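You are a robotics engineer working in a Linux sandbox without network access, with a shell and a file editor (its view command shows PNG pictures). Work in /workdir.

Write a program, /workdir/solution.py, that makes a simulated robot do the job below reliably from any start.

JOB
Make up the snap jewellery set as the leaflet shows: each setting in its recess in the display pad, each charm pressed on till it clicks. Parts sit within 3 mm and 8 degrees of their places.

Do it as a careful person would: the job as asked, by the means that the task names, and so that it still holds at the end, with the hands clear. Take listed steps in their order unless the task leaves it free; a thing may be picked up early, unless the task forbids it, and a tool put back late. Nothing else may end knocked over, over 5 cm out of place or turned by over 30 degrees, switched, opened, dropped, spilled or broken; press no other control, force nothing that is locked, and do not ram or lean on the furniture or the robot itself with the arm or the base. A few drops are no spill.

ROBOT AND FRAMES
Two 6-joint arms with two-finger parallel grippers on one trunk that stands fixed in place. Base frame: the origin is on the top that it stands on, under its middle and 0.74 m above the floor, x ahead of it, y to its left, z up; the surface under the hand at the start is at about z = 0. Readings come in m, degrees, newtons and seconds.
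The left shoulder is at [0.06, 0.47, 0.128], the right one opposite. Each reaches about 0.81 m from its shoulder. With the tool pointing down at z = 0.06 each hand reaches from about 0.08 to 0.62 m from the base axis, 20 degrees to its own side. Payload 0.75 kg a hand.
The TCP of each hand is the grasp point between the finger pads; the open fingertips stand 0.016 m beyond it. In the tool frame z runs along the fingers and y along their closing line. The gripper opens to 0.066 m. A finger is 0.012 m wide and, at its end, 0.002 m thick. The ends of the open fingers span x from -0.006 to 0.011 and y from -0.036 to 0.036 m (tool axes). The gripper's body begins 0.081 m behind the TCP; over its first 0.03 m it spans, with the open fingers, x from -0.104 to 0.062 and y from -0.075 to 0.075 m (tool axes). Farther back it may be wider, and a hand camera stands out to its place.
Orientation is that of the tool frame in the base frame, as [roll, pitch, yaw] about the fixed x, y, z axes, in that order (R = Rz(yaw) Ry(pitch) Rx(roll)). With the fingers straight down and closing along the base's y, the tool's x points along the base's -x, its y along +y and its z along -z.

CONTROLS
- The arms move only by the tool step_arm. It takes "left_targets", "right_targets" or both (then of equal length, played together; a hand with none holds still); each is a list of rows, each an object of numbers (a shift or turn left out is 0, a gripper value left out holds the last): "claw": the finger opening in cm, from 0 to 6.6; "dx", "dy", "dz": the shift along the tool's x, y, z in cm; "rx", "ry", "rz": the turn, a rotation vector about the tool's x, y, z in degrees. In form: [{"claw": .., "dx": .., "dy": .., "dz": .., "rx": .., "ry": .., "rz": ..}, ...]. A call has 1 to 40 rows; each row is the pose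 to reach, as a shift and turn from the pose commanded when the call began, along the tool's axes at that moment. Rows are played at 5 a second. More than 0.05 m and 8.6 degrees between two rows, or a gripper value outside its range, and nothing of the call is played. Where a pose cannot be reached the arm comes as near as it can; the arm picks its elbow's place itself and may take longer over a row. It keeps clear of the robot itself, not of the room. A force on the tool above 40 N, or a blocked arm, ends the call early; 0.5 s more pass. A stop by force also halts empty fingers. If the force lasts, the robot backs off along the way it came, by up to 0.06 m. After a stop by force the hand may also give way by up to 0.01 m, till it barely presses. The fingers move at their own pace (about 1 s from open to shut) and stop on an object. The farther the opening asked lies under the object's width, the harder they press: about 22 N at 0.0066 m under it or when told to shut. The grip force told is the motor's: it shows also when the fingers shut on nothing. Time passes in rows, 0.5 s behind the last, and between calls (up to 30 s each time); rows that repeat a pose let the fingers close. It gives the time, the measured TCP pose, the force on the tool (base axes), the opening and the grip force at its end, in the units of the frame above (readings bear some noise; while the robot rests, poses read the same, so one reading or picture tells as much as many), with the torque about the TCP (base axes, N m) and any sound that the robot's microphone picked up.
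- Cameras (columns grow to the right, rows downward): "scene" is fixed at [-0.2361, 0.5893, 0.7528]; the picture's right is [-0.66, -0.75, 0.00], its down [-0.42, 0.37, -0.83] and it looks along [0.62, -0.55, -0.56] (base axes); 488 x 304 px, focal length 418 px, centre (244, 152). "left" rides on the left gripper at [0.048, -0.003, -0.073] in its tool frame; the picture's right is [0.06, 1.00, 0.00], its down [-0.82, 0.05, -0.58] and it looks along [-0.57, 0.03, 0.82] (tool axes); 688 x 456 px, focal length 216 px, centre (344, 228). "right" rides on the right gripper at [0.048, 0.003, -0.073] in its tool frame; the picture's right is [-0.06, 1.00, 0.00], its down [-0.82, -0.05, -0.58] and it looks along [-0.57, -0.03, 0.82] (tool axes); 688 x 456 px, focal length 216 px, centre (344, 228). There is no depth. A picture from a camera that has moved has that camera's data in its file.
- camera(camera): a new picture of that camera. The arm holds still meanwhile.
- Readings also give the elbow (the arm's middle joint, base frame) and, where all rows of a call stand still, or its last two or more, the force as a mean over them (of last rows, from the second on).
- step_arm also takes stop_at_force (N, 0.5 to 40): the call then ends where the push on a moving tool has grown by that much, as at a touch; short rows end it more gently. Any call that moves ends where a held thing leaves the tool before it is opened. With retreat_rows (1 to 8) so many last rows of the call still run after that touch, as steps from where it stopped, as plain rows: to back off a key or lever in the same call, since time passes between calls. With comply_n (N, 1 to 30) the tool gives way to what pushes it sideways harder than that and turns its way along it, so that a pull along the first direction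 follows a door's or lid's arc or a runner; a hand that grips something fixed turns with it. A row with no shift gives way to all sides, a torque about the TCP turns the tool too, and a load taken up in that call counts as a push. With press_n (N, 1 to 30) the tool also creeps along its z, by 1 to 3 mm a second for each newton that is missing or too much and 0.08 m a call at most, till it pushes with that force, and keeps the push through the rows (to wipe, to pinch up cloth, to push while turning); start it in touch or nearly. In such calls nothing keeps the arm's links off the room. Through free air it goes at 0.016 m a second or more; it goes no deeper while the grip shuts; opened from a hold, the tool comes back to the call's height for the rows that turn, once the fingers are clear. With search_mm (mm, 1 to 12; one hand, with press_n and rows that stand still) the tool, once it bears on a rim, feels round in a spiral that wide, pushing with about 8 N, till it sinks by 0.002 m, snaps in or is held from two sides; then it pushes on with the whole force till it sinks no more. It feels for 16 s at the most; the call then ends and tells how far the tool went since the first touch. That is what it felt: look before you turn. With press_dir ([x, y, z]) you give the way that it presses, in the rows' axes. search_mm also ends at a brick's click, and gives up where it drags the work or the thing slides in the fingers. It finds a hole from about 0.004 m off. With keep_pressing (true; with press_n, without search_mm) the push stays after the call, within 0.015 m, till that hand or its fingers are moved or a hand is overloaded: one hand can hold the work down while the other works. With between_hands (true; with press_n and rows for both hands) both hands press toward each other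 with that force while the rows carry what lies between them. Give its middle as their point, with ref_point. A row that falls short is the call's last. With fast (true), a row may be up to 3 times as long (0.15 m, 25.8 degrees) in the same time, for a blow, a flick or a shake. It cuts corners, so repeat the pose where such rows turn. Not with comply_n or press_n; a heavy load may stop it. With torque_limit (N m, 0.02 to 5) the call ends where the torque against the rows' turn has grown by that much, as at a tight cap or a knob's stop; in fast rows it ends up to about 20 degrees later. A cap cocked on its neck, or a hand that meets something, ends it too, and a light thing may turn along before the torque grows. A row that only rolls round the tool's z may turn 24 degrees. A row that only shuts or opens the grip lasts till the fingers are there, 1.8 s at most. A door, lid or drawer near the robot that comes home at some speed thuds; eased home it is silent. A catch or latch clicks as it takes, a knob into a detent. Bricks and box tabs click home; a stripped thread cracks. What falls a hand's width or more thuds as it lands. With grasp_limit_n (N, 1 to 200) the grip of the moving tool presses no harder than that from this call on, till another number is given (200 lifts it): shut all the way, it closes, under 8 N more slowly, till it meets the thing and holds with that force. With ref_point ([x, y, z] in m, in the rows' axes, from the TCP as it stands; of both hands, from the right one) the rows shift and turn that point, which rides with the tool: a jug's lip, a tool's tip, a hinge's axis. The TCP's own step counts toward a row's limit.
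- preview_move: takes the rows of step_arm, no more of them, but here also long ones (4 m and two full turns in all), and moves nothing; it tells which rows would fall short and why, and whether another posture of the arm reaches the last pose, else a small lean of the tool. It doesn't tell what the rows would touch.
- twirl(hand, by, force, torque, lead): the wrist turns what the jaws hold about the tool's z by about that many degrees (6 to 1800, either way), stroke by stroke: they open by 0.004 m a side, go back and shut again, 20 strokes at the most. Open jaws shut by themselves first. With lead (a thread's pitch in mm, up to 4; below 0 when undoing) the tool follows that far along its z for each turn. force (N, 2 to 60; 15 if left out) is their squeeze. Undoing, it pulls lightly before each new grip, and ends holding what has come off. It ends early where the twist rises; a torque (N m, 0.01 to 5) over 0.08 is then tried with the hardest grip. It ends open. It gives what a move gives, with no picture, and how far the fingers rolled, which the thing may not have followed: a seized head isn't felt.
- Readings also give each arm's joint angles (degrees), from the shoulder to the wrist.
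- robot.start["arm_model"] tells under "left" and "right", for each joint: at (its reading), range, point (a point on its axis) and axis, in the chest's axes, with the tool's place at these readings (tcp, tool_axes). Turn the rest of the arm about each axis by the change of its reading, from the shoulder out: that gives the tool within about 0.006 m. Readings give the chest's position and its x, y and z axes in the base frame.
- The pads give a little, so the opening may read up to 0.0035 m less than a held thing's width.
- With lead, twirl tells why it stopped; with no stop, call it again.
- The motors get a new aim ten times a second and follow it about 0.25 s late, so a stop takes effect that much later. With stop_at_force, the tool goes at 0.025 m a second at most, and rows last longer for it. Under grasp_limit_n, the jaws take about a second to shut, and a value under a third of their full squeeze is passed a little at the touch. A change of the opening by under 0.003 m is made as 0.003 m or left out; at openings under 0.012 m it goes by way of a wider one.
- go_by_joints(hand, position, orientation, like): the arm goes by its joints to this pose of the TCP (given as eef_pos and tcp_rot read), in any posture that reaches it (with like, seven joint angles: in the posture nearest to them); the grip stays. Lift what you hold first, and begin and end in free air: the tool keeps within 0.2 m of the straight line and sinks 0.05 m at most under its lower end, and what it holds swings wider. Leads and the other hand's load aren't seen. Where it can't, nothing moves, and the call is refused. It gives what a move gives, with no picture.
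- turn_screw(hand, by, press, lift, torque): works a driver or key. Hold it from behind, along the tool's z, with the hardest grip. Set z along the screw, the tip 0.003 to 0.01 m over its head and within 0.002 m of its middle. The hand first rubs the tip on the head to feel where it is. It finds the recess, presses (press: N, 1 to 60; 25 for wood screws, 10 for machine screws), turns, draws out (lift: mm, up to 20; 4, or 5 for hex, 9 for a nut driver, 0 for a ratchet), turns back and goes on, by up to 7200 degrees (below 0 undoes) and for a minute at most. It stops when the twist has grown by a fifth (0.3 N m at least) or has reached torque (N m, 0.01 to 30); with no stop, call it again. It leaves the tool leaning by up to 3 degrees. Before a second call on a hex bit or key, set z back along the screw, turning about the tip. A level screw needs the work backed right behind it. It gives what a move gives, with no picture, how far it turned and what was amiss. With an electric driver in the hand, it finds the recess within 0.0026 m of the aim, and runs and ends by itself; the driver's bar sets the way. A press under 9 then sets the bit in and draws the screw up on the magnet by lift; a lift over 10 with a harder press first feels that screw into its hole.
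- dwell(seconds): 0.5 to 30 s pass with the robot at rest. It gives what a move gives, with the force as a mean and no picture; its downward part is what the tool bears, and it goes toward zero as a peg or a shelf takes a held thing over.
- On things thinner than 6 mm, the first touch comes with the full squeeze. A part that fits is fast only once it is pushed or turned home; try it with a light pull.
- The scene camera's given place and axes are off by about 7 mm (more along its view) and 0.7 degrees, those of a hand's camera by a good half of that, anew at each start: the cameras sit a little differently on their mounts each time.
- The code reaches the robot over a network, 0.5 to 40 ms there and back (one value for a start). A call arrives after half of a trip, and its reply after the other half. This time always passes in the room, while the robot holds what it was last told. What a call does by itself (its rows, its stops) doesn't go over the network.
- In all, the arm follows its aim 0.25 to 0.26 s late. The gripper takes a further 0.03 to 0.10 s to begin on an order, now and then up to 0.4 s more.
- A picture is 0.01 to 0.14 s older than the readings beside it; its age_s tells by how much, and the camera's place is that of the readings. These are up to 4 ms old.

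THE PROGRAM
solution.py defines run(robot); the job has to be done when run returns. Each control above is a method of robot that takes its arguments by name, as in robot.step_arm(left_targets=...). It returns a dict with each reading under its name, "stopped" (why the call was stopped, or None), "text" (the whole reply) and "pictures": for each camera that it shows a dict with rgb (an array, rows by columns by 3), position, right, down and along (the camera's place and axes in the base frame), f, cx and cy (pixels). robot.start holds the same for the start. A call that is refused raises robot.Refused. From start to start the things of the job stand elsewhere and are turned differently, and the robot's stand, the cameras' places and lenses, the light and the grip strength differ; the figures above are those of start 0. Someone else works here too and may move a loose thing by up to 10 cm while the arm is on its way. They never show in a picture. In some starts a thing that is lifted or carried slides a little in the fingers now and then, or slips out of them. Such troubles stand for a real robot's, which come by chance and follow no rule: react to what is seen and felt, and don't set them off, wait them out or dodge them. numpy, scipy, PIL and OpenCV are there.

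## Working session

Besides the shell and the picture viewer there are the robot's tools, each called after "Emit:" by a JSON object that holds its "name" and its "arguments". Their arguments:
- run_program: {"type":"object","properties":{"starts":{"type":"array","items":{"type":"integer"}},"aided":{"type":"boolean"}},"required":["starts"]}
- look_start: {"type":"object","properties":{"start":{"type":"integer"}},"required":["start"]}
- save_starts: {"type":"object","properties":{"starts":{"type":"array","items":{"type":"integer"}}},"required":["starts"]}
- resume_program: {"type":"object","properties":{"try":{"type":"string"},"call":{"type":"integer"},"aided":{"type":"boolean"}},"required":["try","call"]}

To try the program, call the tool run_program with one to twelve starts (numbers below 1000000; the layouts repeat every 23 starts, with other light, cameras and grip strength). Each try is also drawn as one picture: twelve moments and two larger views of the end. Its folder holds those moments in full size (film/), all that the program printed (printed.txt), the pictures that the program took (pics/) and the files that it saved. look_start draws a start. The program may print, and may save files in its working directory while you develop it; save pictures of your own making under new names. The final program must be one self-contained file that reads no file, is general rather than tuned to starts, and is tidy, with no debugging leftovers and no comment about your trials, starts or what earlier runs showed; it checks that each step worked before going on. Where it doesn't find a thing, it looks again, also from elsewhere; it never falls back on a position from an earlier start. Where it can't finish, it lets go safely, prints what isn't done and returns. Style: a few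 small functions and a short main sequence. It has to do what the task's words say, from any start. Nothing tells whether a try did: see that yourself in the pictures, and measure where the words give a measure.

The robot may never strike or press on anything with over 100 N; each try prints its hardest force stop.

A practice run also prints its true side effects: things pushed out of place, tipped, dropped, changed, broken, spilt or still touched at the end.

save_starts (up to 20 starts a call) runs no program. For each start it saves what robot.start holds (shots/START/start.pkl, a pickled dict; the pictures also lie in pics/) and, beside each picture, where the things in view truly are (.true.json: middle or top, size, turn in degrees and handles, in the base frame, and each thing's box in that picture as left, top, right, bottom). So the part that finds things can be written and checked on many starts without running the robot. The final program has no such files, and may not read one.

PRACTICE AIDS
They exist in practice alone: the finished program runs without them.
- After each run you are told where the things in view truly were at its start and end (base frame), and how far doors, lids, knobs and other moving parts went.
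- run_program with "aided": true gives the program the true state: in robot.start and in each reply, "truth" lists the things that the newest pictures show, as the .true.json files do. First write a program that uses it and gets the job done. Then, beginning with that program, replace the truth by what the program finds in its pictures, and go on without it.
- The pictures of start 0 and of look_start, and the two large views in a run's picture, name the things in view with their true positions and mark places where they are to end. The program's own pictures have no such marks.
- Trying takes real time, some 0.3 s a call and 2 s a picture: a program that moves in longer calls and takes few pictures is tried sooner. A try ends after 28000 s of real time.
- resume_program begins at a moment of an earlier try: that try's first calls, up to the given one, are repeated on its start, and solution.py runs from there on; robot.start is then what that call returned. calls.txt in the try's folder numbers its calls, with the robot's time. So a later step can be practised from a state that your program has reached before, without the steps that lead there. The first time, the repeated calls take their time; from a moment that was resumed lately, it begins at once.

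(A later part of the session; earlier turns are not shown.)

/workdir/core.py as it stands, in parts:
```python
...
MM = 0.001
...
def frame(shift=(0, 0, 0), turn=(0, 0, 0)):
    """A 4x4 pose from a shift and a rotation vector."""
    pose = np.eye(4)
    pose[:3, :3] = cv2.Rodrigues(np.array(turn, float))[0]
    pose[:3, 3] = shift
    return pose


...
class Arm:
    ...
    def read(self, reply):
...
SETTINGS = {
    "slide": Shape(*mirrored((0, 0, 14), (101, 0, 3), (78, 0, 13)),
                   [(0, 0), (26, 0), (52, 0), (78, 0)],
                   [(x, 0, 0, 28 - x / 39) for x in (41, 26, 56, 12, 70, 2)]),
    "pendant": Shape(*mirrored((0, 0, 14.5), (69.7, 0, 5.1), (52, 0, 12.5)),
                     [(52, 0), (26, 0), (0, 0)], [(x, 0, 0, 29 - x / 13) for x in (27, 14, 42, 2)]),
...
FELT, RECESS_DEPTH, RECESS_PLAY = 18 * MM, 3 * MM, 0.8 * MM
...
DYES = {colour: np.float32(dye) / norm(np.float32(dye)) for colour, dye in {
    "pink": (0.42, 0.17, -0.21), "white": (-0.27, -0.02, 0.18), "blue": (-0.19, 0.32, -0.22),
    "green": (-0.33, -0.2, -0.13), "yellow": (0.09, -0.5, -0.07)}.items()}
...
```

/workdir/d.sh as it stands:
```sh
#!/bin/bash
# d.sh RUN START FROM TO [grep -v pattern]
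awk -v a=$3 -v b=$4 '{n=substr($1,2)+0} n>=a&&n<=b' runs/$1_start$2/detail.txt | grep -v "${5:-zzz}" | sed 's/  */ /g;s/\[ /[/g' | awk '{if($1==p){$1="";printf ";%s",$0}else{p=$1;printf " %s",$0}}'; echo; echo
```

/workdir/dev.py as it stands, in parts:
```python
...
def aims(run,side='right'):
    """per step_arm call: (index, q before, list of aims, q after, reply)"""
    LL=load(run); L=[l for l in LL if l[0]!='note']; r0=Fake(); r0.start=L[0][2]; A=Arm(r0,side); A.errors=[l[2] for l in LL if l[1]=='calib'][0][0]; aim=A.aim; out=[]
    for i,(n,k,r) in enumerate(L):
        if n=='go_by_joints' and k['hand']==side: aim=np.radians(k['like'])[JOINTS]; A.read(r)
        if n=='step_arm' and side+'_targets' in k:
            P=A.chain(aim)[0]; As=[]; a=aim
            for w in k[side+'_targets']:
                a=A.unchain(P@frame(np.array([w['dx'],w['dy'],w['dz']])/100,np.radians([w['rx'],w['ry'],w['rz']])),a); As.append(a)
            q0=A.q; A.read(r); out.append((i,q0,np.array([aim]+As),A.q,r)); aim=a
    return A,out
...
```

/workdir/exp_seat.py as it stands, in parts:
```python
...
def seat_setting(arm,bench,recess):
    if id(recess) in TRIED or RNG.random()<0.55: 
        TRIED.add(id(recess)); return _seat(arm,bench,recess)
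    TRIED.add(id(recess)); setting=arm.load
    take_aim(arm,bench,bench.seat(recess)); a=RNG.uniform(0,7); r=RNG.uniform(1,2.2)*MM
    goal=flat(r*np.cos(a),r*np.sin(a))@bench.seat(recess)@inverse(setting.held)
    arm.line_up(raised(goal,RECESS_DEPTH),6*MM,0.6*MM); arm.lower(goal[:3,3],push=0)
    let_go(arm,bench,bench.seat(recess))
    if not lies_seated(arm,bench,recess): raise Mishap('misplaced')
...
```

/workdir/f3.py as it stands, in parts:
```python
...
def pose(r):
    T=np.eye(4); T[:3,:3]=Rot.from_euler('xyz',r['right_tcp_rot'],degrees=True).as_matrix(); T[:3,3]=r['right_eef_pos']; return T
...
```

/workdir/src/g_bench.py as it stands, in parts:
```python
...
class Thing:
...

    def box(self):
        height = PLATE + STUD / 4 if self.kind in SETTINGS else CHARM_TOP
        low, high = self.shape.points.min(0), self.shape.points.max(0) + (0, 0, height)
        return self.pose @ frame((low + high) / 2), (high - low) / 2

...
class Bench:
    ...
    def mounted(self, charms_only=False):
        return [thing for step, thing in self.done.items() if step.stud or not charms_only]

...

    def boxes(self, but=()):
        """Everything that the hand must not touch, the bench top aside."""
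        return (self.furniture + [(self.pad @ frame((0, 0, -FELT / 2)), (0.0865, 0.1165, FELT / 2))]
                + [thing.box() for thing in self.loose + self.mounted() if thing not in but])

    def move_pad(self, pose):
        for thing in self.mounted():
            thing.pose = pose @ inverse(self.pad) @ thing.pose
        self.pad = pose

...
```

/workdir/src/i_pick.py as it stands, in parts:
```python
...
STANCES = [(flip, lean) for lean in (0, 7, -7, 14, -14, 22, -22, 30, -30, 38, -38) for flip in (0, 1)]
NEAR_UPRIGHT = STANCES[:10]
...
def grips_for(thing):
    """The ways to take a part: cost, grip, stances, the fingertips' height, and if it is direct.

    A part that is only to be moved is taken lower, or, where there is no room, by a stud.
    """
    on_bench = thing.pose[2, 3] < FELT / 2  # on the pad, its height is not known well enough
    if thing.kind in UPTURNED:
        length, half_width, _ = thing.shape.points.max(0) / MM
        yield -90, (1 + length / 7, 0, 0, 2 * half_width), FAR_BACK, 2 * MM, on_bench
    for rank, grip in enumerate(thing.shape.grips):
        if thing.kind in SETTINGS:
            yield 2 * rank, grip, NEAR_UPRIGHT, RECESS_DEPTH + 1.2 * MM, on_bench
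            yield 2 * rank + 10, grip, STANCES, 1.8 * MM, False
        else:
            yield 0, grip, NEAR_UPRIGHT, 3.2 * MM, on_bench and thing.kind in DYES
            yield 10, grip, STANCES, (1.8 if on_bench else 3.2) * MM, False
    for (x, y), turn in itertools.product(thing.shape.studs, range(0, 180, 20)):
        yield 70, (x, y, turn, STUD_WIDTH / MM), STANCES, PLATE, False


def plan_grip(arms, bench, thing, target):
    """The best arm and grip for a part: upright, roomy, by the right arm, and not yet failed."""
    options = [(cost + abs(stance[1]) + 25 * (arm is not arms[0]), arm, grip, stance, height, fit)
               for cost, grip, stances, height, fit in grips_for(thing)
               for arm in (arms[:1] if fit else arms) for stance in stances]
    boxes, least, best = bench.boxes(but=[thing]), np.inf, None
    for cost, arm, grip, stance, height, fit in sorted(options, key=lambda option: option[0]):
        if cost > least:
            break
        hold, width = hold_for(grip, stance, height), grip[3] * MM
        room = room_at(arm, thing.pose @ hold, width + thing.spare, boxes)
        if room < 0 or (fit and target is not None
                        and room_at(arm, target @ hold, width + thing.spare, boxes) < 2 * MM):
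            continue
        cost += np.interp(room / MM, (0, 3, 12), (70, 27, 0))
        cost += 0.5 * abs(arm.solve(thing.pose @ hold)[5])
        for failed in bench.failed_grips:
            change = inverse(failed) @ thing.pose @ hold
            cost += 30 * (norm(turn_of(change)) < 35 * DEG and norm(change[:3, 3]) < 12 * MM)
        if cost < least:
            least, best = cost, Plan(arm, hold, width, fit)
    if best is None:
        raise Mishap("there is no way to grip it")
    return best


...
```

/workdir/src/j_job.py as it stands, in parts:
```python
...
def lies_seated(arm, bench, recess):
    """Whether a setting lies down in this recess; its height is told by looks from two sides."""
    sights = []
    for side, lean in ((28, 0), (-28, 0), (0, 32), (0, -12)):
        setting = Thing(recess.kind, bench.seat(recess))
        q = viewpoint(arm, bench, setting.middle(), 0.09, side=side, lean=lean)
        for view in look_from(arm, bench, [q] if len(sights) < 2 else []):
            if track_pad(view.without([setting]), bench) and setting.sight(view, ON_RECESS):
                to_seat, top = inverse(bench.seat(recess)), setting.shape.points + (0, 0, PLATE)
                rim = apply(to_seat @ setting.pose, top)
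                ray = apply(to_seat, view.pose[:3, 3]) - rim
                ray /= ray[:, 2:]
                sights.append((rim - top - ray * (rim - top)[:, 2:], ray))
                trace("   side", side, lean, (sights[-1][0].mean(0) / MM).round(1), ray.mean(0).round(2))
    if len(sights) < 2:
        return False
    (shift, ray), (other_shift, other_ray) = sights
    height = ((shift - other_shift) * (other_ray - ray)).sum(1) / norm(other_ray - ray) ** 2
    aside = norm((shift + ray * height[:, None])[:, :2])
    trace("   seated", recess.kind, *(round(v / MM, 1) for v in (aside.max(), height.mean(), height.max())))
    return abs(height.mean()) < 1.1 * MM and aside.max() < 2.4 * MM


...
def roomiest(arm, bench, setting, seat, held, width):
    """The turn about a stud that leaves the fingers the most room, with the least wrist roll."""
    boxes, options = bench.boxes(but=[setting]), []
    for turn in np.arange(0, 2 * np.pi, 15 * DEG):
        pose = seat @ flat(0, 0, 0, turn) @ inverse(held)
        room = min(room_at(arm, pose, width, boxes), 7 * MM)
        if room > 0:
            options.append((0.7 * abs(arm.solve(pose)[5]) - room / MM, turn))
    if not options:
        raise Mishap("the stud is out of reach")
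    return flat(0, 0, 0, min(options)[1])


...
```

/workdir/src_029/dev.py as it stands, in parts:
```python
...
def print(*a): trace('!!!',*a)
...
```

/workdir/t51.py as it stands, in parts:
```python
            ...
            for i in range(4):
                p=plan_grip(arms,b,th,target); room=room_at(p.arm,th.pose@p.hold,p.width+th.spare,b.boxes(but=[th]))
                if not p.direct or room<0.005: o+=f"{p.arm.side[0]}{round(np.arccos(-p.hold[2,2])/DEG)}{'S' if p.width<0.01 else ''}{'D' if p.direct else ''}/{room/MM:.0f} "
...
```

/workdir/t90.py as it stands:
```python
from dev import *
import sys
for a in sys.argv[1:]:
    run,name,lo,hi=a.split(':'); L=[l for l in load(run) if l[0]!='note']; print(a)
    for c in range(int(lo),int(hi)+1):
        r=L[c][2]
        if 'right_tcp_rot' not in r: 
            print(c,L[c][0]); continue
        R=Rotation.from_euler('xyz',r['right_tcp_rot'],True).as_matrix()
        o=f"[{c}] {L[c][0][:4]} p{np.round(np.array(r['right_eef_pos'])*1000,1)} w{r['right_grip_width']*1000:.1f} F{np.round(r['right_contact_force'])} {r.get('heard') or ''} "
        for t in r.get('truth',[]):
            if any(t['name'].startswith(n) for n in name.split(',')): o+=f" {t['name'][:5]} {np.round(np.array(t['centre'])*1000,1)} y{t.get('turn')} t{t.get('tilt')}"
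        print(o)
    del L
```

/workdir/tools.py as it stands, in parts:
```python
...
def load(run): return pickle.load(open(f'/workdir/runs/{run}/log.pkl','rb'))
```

```bash
cd /workdir && timeout 500 python t90.py 030_start4:hair,display:86:93 030_start4:hair,display:108:113 030_start17:hair:50:58 030_start16:hair:53:62 030_start17:drop:226:232 | sed 's/yNone //g;s/  */ /g;s/\[ /[/g;s/ step//' | cut -c1-150; ./d.sh 030 17 49 80 "confirm\|odd\|found" | head -c 1000;  ./d.sh 030 16 49 85 "confirm\|odd\|found" | head -c 1000
```

```text
030_start4:hair,display:86:93
[86] p[323.4 -213.9 99.1] w65.5 F[2. 2. 0.] hair [327. -226. 21.] t0
87 camera
[88] p[326.1 -214.6 56.4] w38.5 F[-1. -0. 2.] hair [327. -226. 21.] t0
[89] p[323.1 -217.3 40.5] w38.5 F[-2. -1. -0.] hair [327. -226. 21.] t0
[90] p[322.8 -217.3 40.6] w38.5 F[-1. -1. -0.] hair [327. -226. 21.] t0
[91] p[323.2 -217.1 41.1] w0.0 F[1. -0. -0.] hair [327. -226. 21.] t0
[92] p[323.3 -217.1 41.2] w0.0 F[0. 0. -0.] hair [327. -226. 21.] t0
[93] p[322.9 -217.2 41.2] w8.0 F[-1. -1. -0.] hair [327. -226. 21.] t0
030_start4:hair,display:108:113
108 camera
[109] p[327.6 -219. 57.6] w38.5 F[1. 0. 1.] hair [327. -226. 21.] t0
[110] p[324.7 -221.6 40.2] w38.5 F[-0. -1. -0.] hair [327. -226. 21.] t0
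[111] p[324.2 -221.7 40.3] w38.5 F[-1. -1. -1.] hair [327. -226. 21.] t0
[112] p[324.6 -221.9 41.2] w0.0 F[0. 0. -1.] hair [327. -226. 21.] t0
[113] p[324.6 -221.9 41.2] w0.0 F[-0. -0. 0.] hair [327. -226. 21.] t0
030_start17:hair:50:58
[50] p[488.6 -31.2 72.9] w65.9 F[-4. -5. -0.] hair [495. -2. 6.] t0
51 camera
[52] p[494.9 -10. 34.8] w38.9 F[-1. -2. -0.] hair [499. 69. 6.] t0
[53] p[492.9 -12.5 18.7] w39.2 F[-2. -3. 3.] hair [499. 69. 6.] t0
[54] p[493.8 -12.2 25.9] w38.9 F[5. 4. -0.] hair [499. 69. 6.] t0
[55] p[493.9 -12.9 18.8] w38.9 F[1. 1. 2.] hair [499. 69. 6.] t0
[56] p[493.9 -13. 18.9] w38.9 F[-0. -0. 0.] hair [499. 69. 6.] t0
[57] p[493.2 -13.2 18.7] w0.0 F[-1. -0. 1.] hair [499. 69. 6.] t0
[58] p[493.3 -13.5 18.6] w0.0 F[-0. -0. 1.] hair [499. 69. 6.] t0
030_start16:hair:53:62
[53] p[491.2 -22.4 41.3] w40.0 F[-4. -2. -0.] hair [502. 16. 6.] t0
[54] p[493.5 -21.7 42.5] w40.0 F[0. -1. -0.] hair [502. 16. 6.] t0
[55] p[491. -24.7 22.4] w40.0 F[-4. -4. -0.] hair [502. 16. 6.] t0
[56] p[491.1 -24.4 31.5] w40.0 F[0. 0. -2.] hair [502. 16. 6.] t0
[57] p[490.2 -25.7 25.1] w40.0 F[-4. -3. 1.] hair [502. 16. 6.] t0
[58] p[491.3 -24.5 32.2] w40.0 F[3. 3. 0.] hair [502. 16. 6.] t0
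[59] p[490.9 -25.6 26.4] w40.0 F[-3. -3. -1.] hair [502. 16. 6.] t0
[60] p[491.1 -25.1 28.3] w40.0 F[0. -0. 0.] hair [502. 16. 6.] t0
[61] p[492. -25.6 29.8] w3.7 F[0. -0. -0.] hair [504. 16. 7.] t1
[62] p[492.8 -25. 31.1] w3.7 F[2. 2. 0.] hair [505. 17. 8.] t1
030_start17:drop:226:232
226 camera
[227] p[322.9 -125.5 53. ] w37.5 F[1. 0. 1.] drop [116. -72. 6.] t0 drop [328. -134. 23.] t8
[228] p[324.1 -124.2 53.3] w37.5 F[1. 1. 0.] drop [116. -72. 6.] t0 drop [328. -134. 23.] t8
[229] p[322.4 -126. 38.5] w37.5 F[-1. -1. 0.] drop [116. -72. 6.] t0 drop [328. -134. 23.] t8
[230] p[322.4 -126.2 38.5] w37.5 F[1. -0. -0.] drop [116. -72. 6.] t0 drop [328. -134. 23.] t8
[231] p[322.2 -124.9 40.7] w14.6 F[0. 1. 2.] drop [116. -72. 6.] t0 drop [328. -137. 23.] t10
[232] p[322.3 -124.9 40.7] w14.6 F[0. 1. -0.] drop [116. -72. 6.] t0 drop [328. -137. 23.] t10
 [49] fit 1.53 1.46 0.78; fit 1.37 1.27 1.0; fit 1.53 0.85 0.96; fit 1.57 1.08 1.0; fit 1.43 0.66 1.0; fit 1.37 1.01 1.0; fit 1.19 1.21 0.94; fit 1.25 1.1 1.0; fit 1.23 1.13 1.0; fit 1.62 0.6 1.0; fit 1.25 1.12 1.0; fit 1.37 0.75 1.0; fit 1.4 0.89 1.0; fit 1.21 1.12 1.0; fit 1.2 0.73 1.0; slide right False 22 27 [0.493 0.054 0. ] [51] fit 1.52 1.19 1.0 [53] land 0.0 -1.0 3.1 [55] land -0.6 -0.9 1.6 [57] !!! s0: the fingers did not close on it [62] leaflet 0.57 [0.544 -0.177] 0.0 [68] fit 1.35 1.37 1.0; fit 1.41 1.22 1.0; fit 1.65 1.28 1.0; fit 1.34 0.96 1.0; fit 1.29 0.91 0.86; slide left False 14 27 [0.499 0.124 0. ]

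 [49] fit 1.7 1.28 1.0; fit 1.45 1.22 1.0; fit 1.46 0.99 0.69; fit 1.79 1.65 0.92; fit 1.71 1.46 1.0; fit 1.63 1.53 0.87; fit 1.58 1.09 1.0; fit 1.7 1.1 1.0; fit 1.61 1.06 1.0; fit 1.46 1.29 1.0; fit 1.36 1.23 1.0; fit 1.43 0.91 1.0; fit 1.93 0.19 1.0; fit 1.96 0.14 1.0; fit 2.28 0.26 0.98; fit 1.65 1.19 1.0; fit 1.5 1.25 1.0; fit 1.5 0.8 1.0; slide right True 14 28 [0.513 -0.013 0. ] [51] fit 1.75 1.49 0.83 [55] land 0.0 -3.8 -0.4 [57] land -2.3 -1.1 0.6 [59] land -2.9 0.2 -0.7 [61] !!! s0: the fingers did not close on it [66] leaflet 0.54 [0.558 -0.171] 0.0 [72] fit 1.46 1.67 1.0; fit 1.84 1.61 1.0; fit 1.71 1.57 1.0; fit 1.82 1.36 1.0; fit 1.81 1.21 1.0; fit 1.56 1.07 1.0; fit 1.58 1.01 1.0; fit 1.59 1.09 1.0; slide right False 22 27 [0.516 -0.012 0. ] [74] fit 1.79 1.63 1.0 [77] land 0.0 -0.1 0.7 [80] fit 1.82 1.41 0.86; grip -1.1 [-2.8 -0.2 -0.3] [83] fit 1.81 1.36 0.86; held [0.2 -0. 0. ] [-0. 0. -0.]
```

```bash
cd /workdir && timeout 500 python t90.py 030_start4:hair:63:68 030_start4:hair:52:57 | sed 's/yNone //g;s/  */ /g;s/\[ /[/g;s/ step//' | cut -c1-150; grep -n "land\|grip\|calib" runs/030_start4/detail.txt | cut -d: -f2 | tr '\n' ';'
cat > t91.py <<'EOF'
from dev import *
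import sys
# at each closing of the fingers: rise in the rest step and in the closing step
for run in sys.argv[1:]:
    L=[l for l in load(run) if l[0]!='note']; o=[]
    for c,(n,k,r) in enumerate(L):
        if n=='step_arm':
            side=[s for s in ('right','left') if s+'_targets' in k][0]
            if k[side+'_targets'][0].get('claw')==0 and L[c-1][0]=='step_arm' and L[c-2][0]=='step_arm':
                z=[L[c-i][2][side+'_eef_pos'][2]*1000 for i in (2,1,0)]
                o.append(f"{z[1]-z[0]:.1f}/{z[2]-z[1]:.1f}{'' if r[side+'_grip_width']>0.0155 else 'X'}".replace('-0.0','0').replace('0.0','0'))
    print(run[4:],' '.join(o)); del L
EOF
timeout 500 python t91.py $(cd runs; ls -d 029_*)
```

```text
030_start4:hair:63:68
[63] p[325.7 -191.3 46.8] w26.6 F[1. -1. -1.] hair [329. -225. 29.] t1
[64] p[325.6 -191. 46.9] w26.6 F[-0. 0. -1.] hair [329. -225. 29.] t1
[65] p[324.3 -191.7 38.3] w26.6 F[-1. -2. 4.] hair [327. -226. 22.] t1
[66] p[324.4 -191.3 38.1] w26.6 F[-0. -0. 3.] hair [327. -226. 21.] t0
[67] p[324.3 -191.3 38.2] w26.6 F[0. 0. 1.] hair [327. -226. 21.] t0
[68] p[324.5 -192.1 38.2] w35.7 F[0. -1. -0.] hair [327. -226. 21.] t0
030_start4:hair:52:57
[52] p[405.1 -22.4 39.7] w39.9 F[-0. -0. 1.] hair [404. 3. 6.] t0
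[53] p[406.8 -23.7 40.6] w39.9 F[0. 1. 1.] hair [404. 3. 6.] t0
[54] p[404.6 -25.6 24.3] w39.9 F[-0. -1. 0.] hair [404. 3. 6.] t0
[55] p[404.4 -25.5 24. ] w39.9 F[2. 2. 1.] hair [404. 3. 6.] t0
[56] p[405.3 -25.5 23.7] w26.6 F[2. 1. -0.] hair [405. 3. 6.] t0
57 camera
[21] calib right 9 0.16;[54]    land 0.0 0.6 0.0;[57]    grip -1.1 [-0.4 -0.1  0.1];[89]    land 0.0 -0.1 -0.1;[110]    land 0.0 -0.4 -0.1;[161]    land 0.0 0.3 0.8;[182]    land 0.0 -0.6 0.7;[231]    land 0.0 0.4 0.2;[252]    land 0.0 -0.5 0.5;start1 -0.3/0.2 0/0 -0.1/-0.1 0/0.2 -1.0/0.1 0/0 0/0.1 0/-0.1 0.1/0X -0.1/0.1 0/0.1 -0.1/0 0/0.1 0.2/0 -0.1/0 -0.1/0.2 0/0.1 -0.1/0.1
start10 -0.4/0.1 -0.1/0.1 0.3/0 0/0 0/0.1 0/0.1 0.1/0.1 -0.1/-0.1 0.2/0 0.4/-0.1 0/0.1 -0.3/0 -0.3/0 0.2/-0.1 0/0 0/0.1 0.1/0.3 0.3/0.1
start11 -0.1/0.1 0/0.2 0/0.2 0/0.1 0/-0.1 0/0 -0.1/0.1 0/0.1 -0.2/0 -0.1/0.1 0/0.3 0/0.1 0/0.1 -0.2/0.1 -0.2/0.1 0/-0.1 -0.1/-0.1
start16 -3.2/-1.1 0.1/2.7X 0.1/0 0/0.2 -0.2/-1.2 -0.4/0.1 0.1/0 -0.4/0.1 0/0.1 -0.1/-0.1 0/-0.1 0.3/0.1 0.1/0 -0.2/-0.1 0/0.2 0.2/-0.1 -0.3/0 0.1/-0.1 0/0.1 -0.3/-0.1 0.1/0.1
start17 0/-0.3 1.5/0 0.6/0.2 -0.1/-0.7 0.1/3.3X -0.6/1.0X -0.3/2.9X 0.1/0.1 0.4/2.4X -0.2/0.4
start18 0.1/0 0/0 -0.1/0.1 -0.1/0.1 0/0.1 0/0.1 -0.1/0.1 0.2/0.1 0.2/0.1 0.3/-0.1 -0.1/0 0/0.3 0.1/0 -0.3/0.2 0/0 -0.2/0.1 0/0 0/-0.1
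start19 -0.1/0 -0.7/0 -0.1/0 -0.1/0.2 -0.1/0.1 0/0.1 -0.6/-0.1 0/0 -0.1/0.3 -0.4/0.4 -0.1/0 0.1/-0.1 -0.1/0.1 -0.1/0.2 -0.1/-0.1 -0.3/0.1 0/0.1 -0.1/-0.1 -0.2/0.1 0/0.1 0.3/-0.2 0.4/-0.1
start21 -0.1/0.1 -0.3/0.2 0/0.2 0/0.2 0/0.1 -0.8/-0.2 0/0 0.1/-0.5 -0.1/-1.4 0/0.1 -0.1/0 0/0 0/0 0.1/0.1 -0.1/-0.1 0/0.1 0.1/0.2 0/0 0/0 0/-0.1 0/0.1 0/0.5 0.2/0.2 0/0 0/0
start22 -0.4/-1.1 -0.5/-0.1 0.1/0 0/-0.7 -0.5/0.1 0/0 -0.3/-0.3 0/-0.4 -0.2/0.1 0.1/-0.1 -0.1/0.2 0.1/0 0/0.3 0.1/0.1 0.4/0 0.1/0 0/-0.1
start5 -0.7/-0.1 0.2/-0.2 0.7/0 -0.2/0 -0.1/0.1 -0.1/0.2 -0.1/0 -0.1/0.1 -0.3/-0.2 -0.2/0.1 -0.4/0.3 0/0 0/0 0/0.1 0.3/0 -0.1/0.1 0.1/0 0.1/0.1 -0.1/0
start6 0/-0.1 -0.5/-0.9 -0.3/-0.1 -2.3/0 -0.1/-0.7 -0.1/0 0/0 0/0 0.2/0 0/-0.1 -0.1/-0.1 0/0 -0.1/0 0/0.1 -0.2/0.1 0/-0.2 0/0.1 -1.3/-0.5 -1.3/-0.1 -0.2/-0.1
start8 1.9/-0.3 0/-0.2 -0.1/0.1 0/0.2 0/0.1 -0.1/0.1 0/0.1 0/0.2 -0.3/-0.1 0/0 0/0 -0.4/0.1 -0.5/0.2 0.1/0.1 0/0.1 -0.1/0.1 0/0 0/0.1 -0.1/0.4 0/0.1
```

```bash
cd /workdir && python - <<'EOF'
p='src/j_job.py'; s=open(p).read()
s=s.replace("    return abs(height.mean()) < 1.1 * MM and aside.max() < 2.4 * MM","    return -RECESS_DEPTH < height.max() < 0.8 * MM and aside.max() < 2.6 * MM")
open(p,'w').write(s)
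p='src/i_pick.py'; s=open(p).read()
old=s[s.index("    for rank, grip in enumerate(thing.shape.grips):"):s.index("    for (x, y), turn in itertools.product(thing.shape.studs")]
new='''    for rank, grip in enumerate(thing.shape.grips):
        if thing.kind in SETTINGS:
            if on_bench:
                yield 2 * rank, grip, NEAR_UPRIGHT, RECESS_DEPTH + 1.2 * MM, True
            yield 2 * rank + 10, grip, STANCES, (1.8 if on_bench else 1.0) * MM, False
        else:
            yield 0, grip, NEAR_UPRIGHT, 3.2 * MM, on_bench and thing.kind in DYES
            yield 10, grip, STANCES, (1.8 if on_bench else 3.2) * MM, False
'''
s=s.replace(old,new)
open(p,'w').write(s)
p='exp_seat.py'; s=open(p).read()
s=s.replace("RNG.random()<0.55","RNG.random()<0.35").replace("RNG.uniform(1,2.2)","RNG.uniform(1.6,3.2)")
open(p,'w').write(s)
EOF
sed -n '/^def room_at/,/^def plan_grip/p' src/i_pick.py; ./build.sh exp_seat.py
```

```text
def room_at(arm, pose, width, boxes):
    """The clearance for coming down to a tool pose, up to 12 mm; -1 if it is out of reach."""
    hover, points = pose @ frame((0, 0, -HOVER)), hand_points(min(width, OPEN))
    room = min(clearance([pose, raised(pose, 0.015)], points, boxes),
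               clearance([hover], hand_points(OPEN), boxes), 12 * MM)
    if room < 0 or clearance([pose], points[points[:, 2] < -0.02], [BENCH_TOP]) < 8 * MM:
        return -1
    return -1 if any(arm.solve(p, STRETCH) is None for p in (pose, hover)) else room


def grips_for(thing):
    """The ways to take a part: cost, grip, stances, the fingertips' height, and if it is direct.

    A part that is only to be moved is taken lower, or, where there is no room, by a stud.
    """
    on_bench = thing.pose[2, 3] < FELT / 2  # on the pad, its height is not known well enough
    if thing.kind in UPTURNED:
        length, half_width, _ = thing.shape.points.max(0) / MM
        yield -90, (1 + length / 7, 0, 0, 2 * half_width), FAR_BACK, 2 * MM, on_bench
    for rank, grip in enumerate(thing.shape.grips):
        if thing.kind in SETTINGS:
            if on_bench:
                yield 2 * rank, grip, NEAR_UPRIGHT, RECESS_DEPTH + 1.2 * MM, True
            yield 2 * rank + 10, grip, STANCES, (1.8 if on_bench else 1.0) * MM, False
        else:
            yield 0, grip, NEAR_UPRIGHT, 3.2 * MM, on_bench and thing.kind in DYES
            yield 10, grip, STANCES, (1.8 if on_bench else 3.2) * MM, False
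    for (x, y), turn in itertools.product(thing.shape.studs, range(0, 180, 20)):
        yield 70, (x, y, turn, STUD_WIDTH / MM), STANCES, PLATE, False


def plan_grip(arms, bench, thing, target):
```

```bash
cd /workdir && python - <<'EOF'
p='src/g_bench.py'; s=open(p).read()
a=s.index('    def boxes(self'); b=s.index('    def move_pad')
s=s[:a]+'''    def boxes(self, but=None):
        """What the hand must not touch, the bench top aside, and one part and what it lies on."""
        things = [thing.box() for thing in self.loose + self.mounted() if thing is not but]
        if but is None or but.on_bench():
            things.append((self.pad @ frame((0, 0, -FELT / 2)), (0.0865, 0.1165, FELT / 2)))
        return self.furniture + things

'''+s[b:]
s=s.replace('''    def box(self):''','''    def on_bench(self):
        return self.pose[2, 3] < FELT / 2

    def box(self):''')
open(p,'w').write(s)
p='src/i_pick.py'; s=open(p).read()
s=s.replace("on_bench = thing.pose[2, 3] < FELT / 2  #","on_bench = thing.on_bench()  #").replace("but=[thing]","but=thing")
open(p,'w').write(s)
p='src/j_job.py'; s=open(p).read()
s=s.replace("but=[setting]","but=setting")
open(p,'w').write(s)
EOF
sed -i 's/but=\[th\]/but=th/' t51.py; grep -n "but=" src/*.py exp_drop.py exp_flip2.py; ./build.sh exp_seat.py
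```

```text
src/g_bench.py:90:    def boxes(self, but=None):
src/i_pick.py:55:    boxes, least, best = bench.boxes(but=thing), np.inf, None
src/j_job.py:93:    boxes, options = bench.boxes(but=setting), []
```

Emit:
{"name": "run_program", "arguments": {"starts": [4,16,17,34,36,38,41,47], "aided": true}}

```text
start 4: the program ran to its end; ended at 458 s after 282 calls; force stops 0; side effects: none; picture: runs/031_start4/film.png
truly, at the start (base frame, m): hair slide middle [0.404, 0.003, 0.006], turned 95.0 degrees; long pendant middle [0.223, -0.009, 0.006], turned 26.0 degrees; heart brooch middle [0.317, 0.024, 0.006], turned 95.0 degrees; drop earring middle [0.056, -0.195, 0.006], turned 89.0 degrees; drop earring middle [0.185, -0.402, 0.006], turned 104.0 degrees; pink snap charm middle [0.119, -0.099, 0.006], turned 75.0 degrees; white snap charm middle [0.107, -0.306, 0.006], turned 79.0 degrees; blue snap charm middle [0.122, -0.213, 0.006], turned -123.0 degrees; pink snap charm middle [0.279, -0.476, 0.006], turned 69.0 degrees; green snap charm middle [0.36, -0.393, 0.006], turned -94.0 degrees; white snap charm middle [0.231, -0.34, 0.006], turned -88.0 degrees; pink snap charm middle [0.395, -0.293, 0.006], turned -70.0 degrees; blue snap charm middle [0.42, -0.223, 0.006], turned -5.0 degrees; green snap charm middle [0.176, -0.45, 0.006], turned 0.0 degrees; white snap charm middle [0.283, -0.371, 0.006], turned -97.0 degrees; yellow snap charm middle [0.374, -0.351, 0.006], turned 10.0 degrees
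truly, at the end (base frame, m): hair slide middle [0.326, -0.226, 0.021], turned -90.0 degrees; long pendant middle [0.253, -0.19, 0.021], turned -90.0 degrees; heart brooch middle [0.311, -0.119, 0.021], turned -90.0 degrees; drop earring middle [0.236, -0.128, 0.021], turned -91.0 degrees; drop earring middle [0.236, -0.251, 0.021], turned -91.0 degrees; pink snap charm middle [0.119, -0.099, 0.006], turned 75.0 degrees; white snap charm middle [0.107, -0.306, 0.006], turned 79.0 degrees; blue snap charm middle [0.122, -0.213, 0.006], turned -123.0 degrees; pink snap charm middle [0.279, -0.476, 0.006], turned 69.0 degrees; green snap charm middle [0.36, -0.393, 0.006], turned -94.0 degrees; white snap charm middle [0.231, -0.34, 0.006], turned -88.0 degrees; pink snap charm middle [0.395, -0.293, 0.006], turned -70.0 degrees; blue snap charm middle [0.42, -0.223, 0.006], turned -5.0 degrees; green snap charm middle [0.176, -0.45, 0.006], turned 0.0 degrees; white snap charm middle [0.283, -0.371, 0.006], turned -97.0 degrees; yellow snap charm middle [0.374, -0.351, 0.006], turned 10.0 degrees
74 s0: misplaced
197 e3: misplaced
281 Giving up: STOP
282 Not done: p0; w0; b0; p0; p1; w1; g1; b2; g2; w2; y3; y4
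real 703 cpu 64 calls 361

start 16: the program ran to its end; ended at 546 s after 330 calls; force stops 0; side effects: none; picture: runs/031_start16/film.png
truly, at the start (base frame, m): hair slide middle [0.502, 0.016, 0.006], turned 81.0 degrees; long pendant middle [0.29, 0.025, 0.006], turned -73.0 degrees; heart brooch middle [0.417, 0.007, 0.006], turned 179.0 degrees; drop earring middle [0.183, -0.088, 0.006], turned 74.0 degrees; drop earring middle [0.536, 0.124, 0.006], turned 43.0 degrees; pink snap charm middle [0.508, -0.113, 0.006], turned 118.0 degrees; white snap charm middle [0.24, -0.203, 0.006], turned 160.0 degrees; blue snap charm middle [0.184, -0.378, 0.006], turned -86.0 degrees; green snap charm middle [0.496, -0.375, 0.006], turned 149.0 degrees; white snap charm middle [0.28, -0.347, 0.006], turned -39.0 degrees; pink snap charm middle [0.356, -0.544, 0.006], turned -84.0 degrees; blue snap charm middle [0.209, -0.142, 0.006], turned -89.0 degrees; green snap charm middle [0.342, -0.496, 0.006], turned 54.0 degrees; white snap charm middle [0.337, -0.347, 0.006], turned 125.0 degrees; yellow snap charm middle [0.44, -0.358, 0.006], turned 39.0 degrees; yellow snap charm middle [0.419, -0.403, 0.006], turned -51.0 degrees
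truly, at the end (base frame, m): hair slide middle [0.426, -0.227, 0.021], turned -90.0 degrees; long pendant middle [0.352, -0.19, 0.021], turned -90.0 degrees; heart brooch middle [0.411, -0.118, 0.021], turned -90.0 degrees; drop earring middle [0.335, -0.129, 0.021], turned -90.0 degrees; drop earring middle [0.336, -0.252, 0.021], turned -91.0 degrees; pink snap charm middle [0.508, -0.113, 0.006], turned 118.0 degrees; white snap charm middle [0.24, -0.203, 0.006], turned 160.0 degrees; blue snap charm middle [0.184, -0.378, 0.006], turned -86.0 degrees; pink snap charm middle [0.41, -0.471, 0.006], turned 55.0 degrees; green snap charm middle [0.496, -0.375, 0.006], turned 149.0 degrees; white snap charm middle [0.28, -0.347, 0.006], turned -39.0 degrees; pink snap charm middle [0.356, -0.544, 0.006], turned -84.0 degrees; blue snap charm middle [0.209, -0.142, 0.006], turned -89.0 degrees; green snap charm middle [0.342, -0.496, 0.006], turned 54.0 degrees; white snap charm middle [0.337, -0.347, 0.006], turned 125.0 degrees; yellow snap charm middle [0.44, -0.358, 0.006], turned 39.0 degrees
98 p1: misplaced
158 h2: the fingers did not close on it
219 e3: misplaced
329 Giving up: STOP
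330 Not done: p0; w0; b0; p0; p1; w1; g1; b2; g2; w2; y3; y4
real 814 cpu 78 calls 424

start 17: the program ran to its end; ended at 509 s after 316 calls; force stops 0; side effects: none; picture: runs/031_start17/film.png
truly, at the start (base frame, m): hair slide middle [0.495, -0.002, 0.006], turned -86.0 degrees; long pendant middle [0.414, 0.023, 0.006], turned -36.0 degrees; heart brooch middle [0.113, 0.048, 0.006], turned 150.0 degrees; drop earring middle [0.116, -0.072, 0.006], turned 0.0 degrees; drop earring middle [0.205, 0.014, 0.006], turned -75.0 degrees; pink snap charm middle [0.39, -0.431, 0.006], turned 85.0 degrees; white snap charm middle [0.496, -0.322, 0.006], turned 165.0 degrees; blue snap charm middle [0.147, -0.271, 0.006], turned 109.0 degrees; pink snap charm middle [0.194, -0.554, 0.006], turned -120.0 degrees; green snap charm middle [0.22, -0.054, 0.006], turned 112.0 degrees; white snap charm middle [0.18, -0.446, 0.006], turned -134.0 degrees; pink snap charm middle [0.512, -0.444, 0.006], turned 26.0 degrees; blue snap charm middle [0.279, -0.424, 0.006], turned 135.0 degrees; green snap charm middle [0.489, -0.203, 0.006], turned 66.0 degrees; white snap charm middle [0.432, -0.567, 0.006], turned -15.0 degrees; yellow snap charm middle [0.355, -0.4, 0.006], turned -90.0 degrees
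truly, at the end (base frame, m): hair slide middle [0.428, -0.225, 0.021], turned -90.0 degrees; long pendant middle [0.353, -0.189, 0.021], turned -90.0 degrees; heart brooch middle [0.411, -0.117, 0.021], turned -90.0 degrees; drop earring middle [0.336, -0.252, 0.021], turned -90.0 degrees; drop earring middle [0.336, -0.128, 0.021], turned -91.0 degrees; pink snap charm middle [0.39, -0.431, 0.006], turned 85.0 degrees; white snap charm middle [0.496, -0.322, 0.006], turned 165.0 degrees; blue snap charm middle [0.147, -0.271, 0.006], turned 109.0 degrees; pink snap charm middle [0.194, -0.554, 0.006], turned -120.0 degrees; green snap charm middle [0.22, -0.054, 0.006], turned 112.0 degrees; white snap charm middle [0.18, -0.446, 0.006], turned -134.0 degrees; pink snap charm middle [0.512, -0.444, 0.006], turned 26.0 degrees; blue snap charm middle [0.279, -0.424, 0.006], turned 135.0 degrees; green snap charm middle [0.489, -0.203, 0.006], turned 66.0 degrees; white snap charm middle [0.432, -0.567, 0.006], turned -15.0 degrees; yellow snap charm middle [0.355, -0.4, 0.006], turned -90.0 degrees
96 s0: misplaced
173 p1: misplaced
254 e3: it is no longer there
315 Giving up: STOP
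316 Not done: p0; w0; b0; p0; p1; w1; g1; b2; g2; w2; y3; y4
real 777 cpu 74 calls 403

start 34: the program ran to its end; ended at 546 s after 332 calls; force stops 0; side effects: none; picture: runs/031_start34/film.png
truly, at the start (base frame, m): hair slide middle [0.444, -0.089, 0.006], turned -86.0 degrees; long pendant middle [0.333, 0.01, 0.006], turned -80.0 degrees; heart brooch middle [0.314, -0.072, 0.006], turned -80.0 degrees; drop earring middle [0.081, -0.021, 0.006], turned 92.0 degrees; drop earring middle [0.131, -0.131, 0.006], turned 20.0 degrees; pink snap charm middle [0.167, -0.308, 0.006], turned 26.0 degrees; white snap charm middle [0.425, -0.438, 0.006], turned 93.0 degrees; blue snap charm middle [0.157, -0.25, 0.006], turned -13.0 degrees; pink snap charm middle [0.284, -0.614, 0.006], turned 3.0 degrees; green snap charm middle [0.132, -0.195, 0.006], turned 87.0 degrees; pink snap charm middle [0.284, -0.448, 0.006], turned -107.0 degrees; green snap charm middle [0.207, -0.164, 0.006], turned -147.0 degrees; white snap charm middle [0.579, -0.509, 0.006], turned 19.0 degrees; yellow snap charm middle [0.124, -0.357, 0.006], turned -37.0 degrees; yellow snap charm middle [0.451, -0.216, 0.006], turned -171.0 degrees; display pad middle [0.325, -0.238, 0.009], turned -90.0 degrees
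truly, at the end (base frame, m): hair slide middle [0.377, -0.276, 0.021], turned -90.0 degrees; long pendant middle [0.302, -0.24, 0.021], turned -90.0 degrees; heart brooch middle [0.361, -0.167, 0.021], turned -90.0 degrees; drop earring middle [0.286, -0.302, 0.021], turned -90.0 degrees; drop earring middle [0.286, -0.178, 0.021], turned -91.0 degrees; pink snap charm middle [0.167, -0.308, 0.006], turned 26.0 degrees; white snap charm middle [0.425, -0.438, 0.006], turned 93.0 degrees; blue snap charm middle [0.157, -0.25, 0.006], turned -13.0 degrees; pink snap charm middle [0.284, -0.614, 0.006], turned 3.0 degrees; green snap charm middle [0.132, -0.195, 0.006], turned 87.0 degrees; white snap charm middle [0.456, -0.278, 0.006], turned -165.0 degrees; pink snap charm middle [0.284, -0.448, 0.006], turned -107.0 degrees; green snap charm middle [0.207, -0.164, 0.006], turned -147.0 degrees; white snap charm middle [0.579, -0.509, 0.006], turned 19.0 degrees; yellow snap charm middle [0.124, -0.357, 0.006], turned -37.0 degrees; yellow snap charm middle [0.451, -0.216, 0.006], turned -171.0 degrees
69 s0: misplaced
137 p1: misplaced
200 h2: the fingers did not close on it
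284 e4: misplaced
331 Giving up: STOP
332 Not done: p0; w0; b0; p0; p1; w1; g1; b2; g2; w2; y3; y4
real 831 cpu 80 calls 430

start 36: the program ran to its end; ended at 624 s after 388 calls; force stops 0; side effects: none; picture: runs/031_start36/film.png
truly, at the start (base frame, m): hair slide middle [0.498, 0.037, 0.006], turned -104.0 degrees; long pendant middle [0.384, 0.062, 0.006], turned -93.0 degrees; heart brooch middle [0.352, -0.012, 0.006], turned 176.0 degrees; drop earring middle [0.191, -0.196, 0.006], turned -164.0 degrees; drop earring middle [0.233, -0.133, 0.006], turned 35.0 degrees; pink snap charm middle [0.338, -0.331, 0.006], turned 95.0 degrees; white snap charm middle [0.158, -0.139, 0.006], turned 113.0 degrees; blue snap charm middle [0.16, -0.381, 0.006], turned 96.0 degrees; pink snap charm middle [0.363, -0.446, 0.006], turned 41.0 degrees; green snap charm middle [0.5, -0.289, 0.006], turned -23.0 degrees; white snap charm middle [0.412, -0.451, 0.006], turned -108.0 degrees; pink snap charm middle [0.391, -0.387, 0.006], turned -172.0 degrees; blue snap charm middle [0.474, -0.382, 0.006], turned -117.0 degrees; green snap charm middle [0.112, -0.172, 0.006], turned 65.0 degrees; white snap charm middle [0.239, -0.313, 0.006], turned -70.0 degrees; yellow snap charm middle [0.129, -0.214, 0.006], turned -142.0 degrees
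truly, at the end (base frame, m): hair slide middle [0.427, -0.225, 0.021], turned -90.0 degrees; long pendant middle [0.352, -0.19, 0.021], turned -90.0 degrees; heart brooch middle [0.412, -0.118, 0.021], turned -91.0 degrees; drop earring middle [0.336, -0.252, 0.021], turned -90.0 degrees; drop earring middle [0.336, -0.127, 0.021], turned -90.0 degrees; pink snap charm middle [0.338, -0.331, 0.006], turned 95.0 degrees; white snap charm middle [0.158, -0.139, 0.006], turned 113.0 degrees; blue snap charm middle [0.16, -0.381, 0.006], turned 96.0 degrees; pink snap charm middle [0.363, -0.446, 0.006], turned 41.0 degrees; green snap charm middle [0.5, -0.289, 0.006], turned -23.0 degrees; white snap charm middle [0.412, -0.451, 0.006], turned -108.0 degrees; pink snap charm middle [0.391, -0.387, 0.006], turned -172.0 degrees; blue snap charm middle [0.474, -0.382, 0.006], turned -117.0 degrees; green snap charm middle [0.112, -0.172, 0.006], turned 65.0 degrees; yellow snap charm middle [0.129, -0.214, 0.006], turned -142.0 degrees; yellow snap charm middle [0.464, -0.512, 0.006], turned 87.0 degrees
88 s0: misplaced
264 e3: misplaced
335 e4: misplaced
387 Giving up: STOP
388 Not done: p0; w0; b0; p0; p1; w1; g1; b2; g2; w2; y3; y4
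real 925 cpu 86 calls 494

start 38: the program ran to its end; ended at 747 s after 450 calls; force stops 0; side effects: none; picture: runs/031_start38/film.png
truly, at the start (base frame, m): hair slide middle [0.521, 0.092, 0.006], turned -44.0 degrees; long pendant middle [0.188, -0.183, 0.006], turned -34.0 degrees; heart brooch middle [0.466, -0.012, 0.006], turned 3.0 degrees; drop earring middle [0.291, -0.029, 0.006], turned -110.0 degrees; drop earring middle [0.381, 0.003, 0.006], turned -135.0 degrees; pink snap charm middle [0.583, -0.48, 0.006], turned 116.0 degrees; white snap charm middle [0.112, -0.243, 0.006], turned 15.0 degrees; blue snap charm middle [0.203, -0.279, 0.006], turned -6.0 degrees; pink snap charm middle [0.38, -0.407, 0.006], turned -116.0 degrees; green snap charm middle [0.23, -0.454, 0.006], turned -167.0 degrees; white snap charm middle [0.314, -0.347, 0.006], turned 82.0 degrees; pink snap charm middle [0.446, -0.344, 0.006], turned -173.0 degrees; blue snap charm middle [0.348, -0.459, 0.006], turned -140.0 degrees; white snap charm middle [0.447, -0.595, 0.006], turned 124.0 degrees; yellow snap charm middle [0.182, -0.083, 0.006], turned 49.0 degrees; moulding base plate middle [0.375, 0.374, 0.033], turned -90.0 degrees
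truly, at the end (base frame, m): hair slide middle [0.426, -0.227, 0.021], turned -90.0 degrees; long pendant middle [0.352, -0.19, 0.021], turned -90.0 degrees; heart brooch middle [0.411, -0.119, 0.021], turned -89.0 degrees; drop earring middle [0.335, -0.128, 0.021], turned -91.0 degrees; drop earring middle [0.334, -0.252, 0.021], turned -90.0 degrees; pink snap charm middle [0.583, -0.48, 0.006], turned 116.0 degrees; white snap charm middle [0.112, -0.243, 0.006], turned 15.0 degrees; blue snap charm middle [0.203, -0.279, 0.006], turned -6.0 degrees; pink snap charm middle [0.38, -0.407, 0.006], turned -116.0 degrees; green snap charm middle [0.23, -0.454, 0.006], turned -167.0 degrees; white snap charm middle [0.314, -0.347, 0.006], turned 82.0 degrees; blue snap charm middle [0.348, -0.459, 0.006], turned -140.0 degrees; white snap charm middle [0.447, -0.595, 0.006], turned 124.0 degrees; yellow snap charm middle [0.182, -0.083, 0.006], turned 49.0 degrees; moulding base plate middle [0.375, 0.374, 0.033], turned -90.0 degrees; mould box leaflet middle [0.639, 0.374, 0.133], turned -90.0 degrees
142 s0: misplaced
250 h2: misplaced
325 e3: misplaced
393 e4: misplaced
449 Giving up: STOP
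450 Not done: p0; w0; b0; p0; p1; w1; g1; b2; g2; w2; y3; y4
real 1092 cpu 113 calls 580

start 41: the program ran to its end; ended at 522 s after 322 calls; force stops 0; side effects: none; picture: runs/031_start41/film.png
truly, at the start (base frame, m): hair slide middle [0.497, 0.093, 0.006], turned -75.0 degrees; long pendant middle [0.313, -0.023, 0.006], turned -71.0 degrees; heart brooch middle [0.438, -0.022, 0.006], turned 178.0 degrees; drop earring middle [0.203, 0.002, 0.006], turned -152.0 degrees; drop earring middle [0.204, -0.078, 0.006], turned 54.0 degrees; pink snap charm middle [0.5, -0.065, 0.006], turned 119.0 degrees; white snap charm middle [0.329, -0.403, 0.006], turned -96.0 degrees; blue snap charm middle [0.266, -0.516, 0.006], turned 142.0 degrees; pink snap charm middle [0.375, -0.448, 0.006], turned -167.0 degrees; green snap charm middle [0.249, -0.241, 0.006], turned 59.0 degrees; white snap charm middle [0.309, -0.544, 0.006], turned 57.0 degrees; blue snap charm middle [0.26, -0.422, 0.006], turned 65.0 degrees; green snap charm middle [0.39, -0.495, 0.006], turned 80.0 degrees; white snap charm middle [0.197, -0.307, 0.006], turned 9.0 degrees; yellow snap charm middle [0.331, -0.496, 0.006], turned 162.0 degrees; yellow snap charm middle [0.245, -0.149, 0.006], turned -151.0 degrees
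truly, at the end (base frame, m): hair slide middle [0.426, -0.226, 0.021], turned -90.0 degrees; long pendant middle [0.352, -0.19, 0.021], turned -90.0 degrees; heart brooch middle [0.411, -0.119, 0.021], turned -90.0 degrees; drop earring middle [0.335, -0.252, 0.021], turned -90.0 degrees; drop earring middle [0.336, -0.128, 0.021], turned -89.0 degrees; pink snap charm middle [0.5, -0.065, 0.006], turned 119.0 degrees; white snap charm middle [0.329, -0.403, 0.006], turned -96.0 degrees; pink snap charm middle [0.375, -0.448, 0.006], turned -167.0 degrees; green snap charm middle [0.249, -0.241, 0.006], turned 59.0 degrees; white snap charm middle [0.309, -0.544, 0.006], turned 57.0 degrees; green snap charm middle [0.39, -0.495, 0.006], turned 80.0 degrees; white snap charm middle [0.197, -0.307, 0.006], turned 9.0 degrees; yellow snap charm middle [0.331, -0.496, 0.006], turned 162.0 degrees; yellow snap charm middle [0.245, -0.149, 0.006], turned -151.0 degrees; moulding base plate middle [0.375, 0.374, 0.033], turned -90.0 degrees; mould box leaflet middle [0.639, 0.374, 0.133], turned -90.0 degrees
136 p1: misplaced
215 h2: misplaced
321 Giving up: STOP
322 Not done: p0; w0; b0; p0; p1; w1; g1; b2; g2; w2; y3; y4
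real 775 cpu 75 calls 411

start 47: the program ran to its end; ended at 500 s after 301 calls; force stops 0; side effects: none; picture: runs/031_start47/film.png
truly, at the start (base frame, m): hair slide middle [0.41, 0.018, 0.006], turned -95.0 degrees; long pendant middle [0.167, -0.184, 0.006], turned -70.0 degrees; heart brooch middle [0.305, 0.036, 0.006], turned -165.0 degrees; drop earring middle [0.147, 0.076, 0.006], turned -123.0 degrees; drop earring middle [0.292, -0.42, 0.006], turned -104.0 degrees; pink snap charm middle [0.152, -0.32, 0.006], turned -154.0 degrees; white snap charm middle [0.399, -0.457, 0.006], turned -90.0 degrees; blue snap charm middle [0.256, -0.201, 0.006], turned 172.0 degrees; pink snap charm middle [0.248, -0.508, 0.006], turned -135.0 degrees; green snap charm middle [0.269, -0.343, 0.006], turned -102.0 degrees; white snap charm middle [0.478, -0.378, 0.006], turned 166.0 degrees; pink snap charm middle [0.559, -0.445, 0.006], turned 17.0 degrees; blue snap charm middle [0.223, -0.303, 0.006], turned -23.0 degrees; green snap charm middle [0.361, -0.5, 0.006], turned 140.0 degrees; white snap charm middle [0.504, -0.43, 0.006], turned 155.0 degrees; yellow snap charm middle [0.204, -0.371, 0.006], turned 64.0 degrees
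truly, at the end (base frame, m): hair slide middle [0.428, -0.225, 0.021], turned -90.0 degrees; long pendant middle [0.352, -0.19, 0.021], turned -91.0 degrees; heart brooch middle [0.411, -0.118, 0.021], turned -90.0 degrees; drop earring middle [0.336, -0.252, 0.022], turned -90.0 degrees; drop earring middle [0.335, -0.128, 0.021], turned -90.0 degrees; pink snap charm middle [0.152, -0.32, 0.006], turned -154.0 degrees; white snap charm middle [0.399, -0.457, 0.006], turned -90.0 degrees; blue snap charm middle [0.256, -0.201, 0.006], turned 172.0 degrees; pink snap charm middle [0.248, -0.508, 0.006], turned -135.0 degrees; green snap charm middle [0.269, -0.343, 0.006], turned -102.0 degrees; white snap charm middle [0.478, -0.378, 0.006], turned 166.0 degrees; pink snap charm middle [0.559, -0.445, 0.006], turned 17.0 degrees; blue snap charm middle [0.223, -0.303, 0.006], turned -23.0 degrees; green snap charm middle [0.361, -0.5, 0.006], turned 140.0 degrees; white snap charm middle [0.504, -0.43, 0.006], turned 155.0 degrees; yellow snap charm middle [0.204, -0.371, 0.006], turned 64.0 degrees
82 s0: misplaced
219 e3: it does not show seated
300 Giving up: STOP
301 Not done: p0; w0; b0; p0; p1; w1; g1; b2; g2; w2; y3; y4
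real 831 cpu 66 calls 380
```

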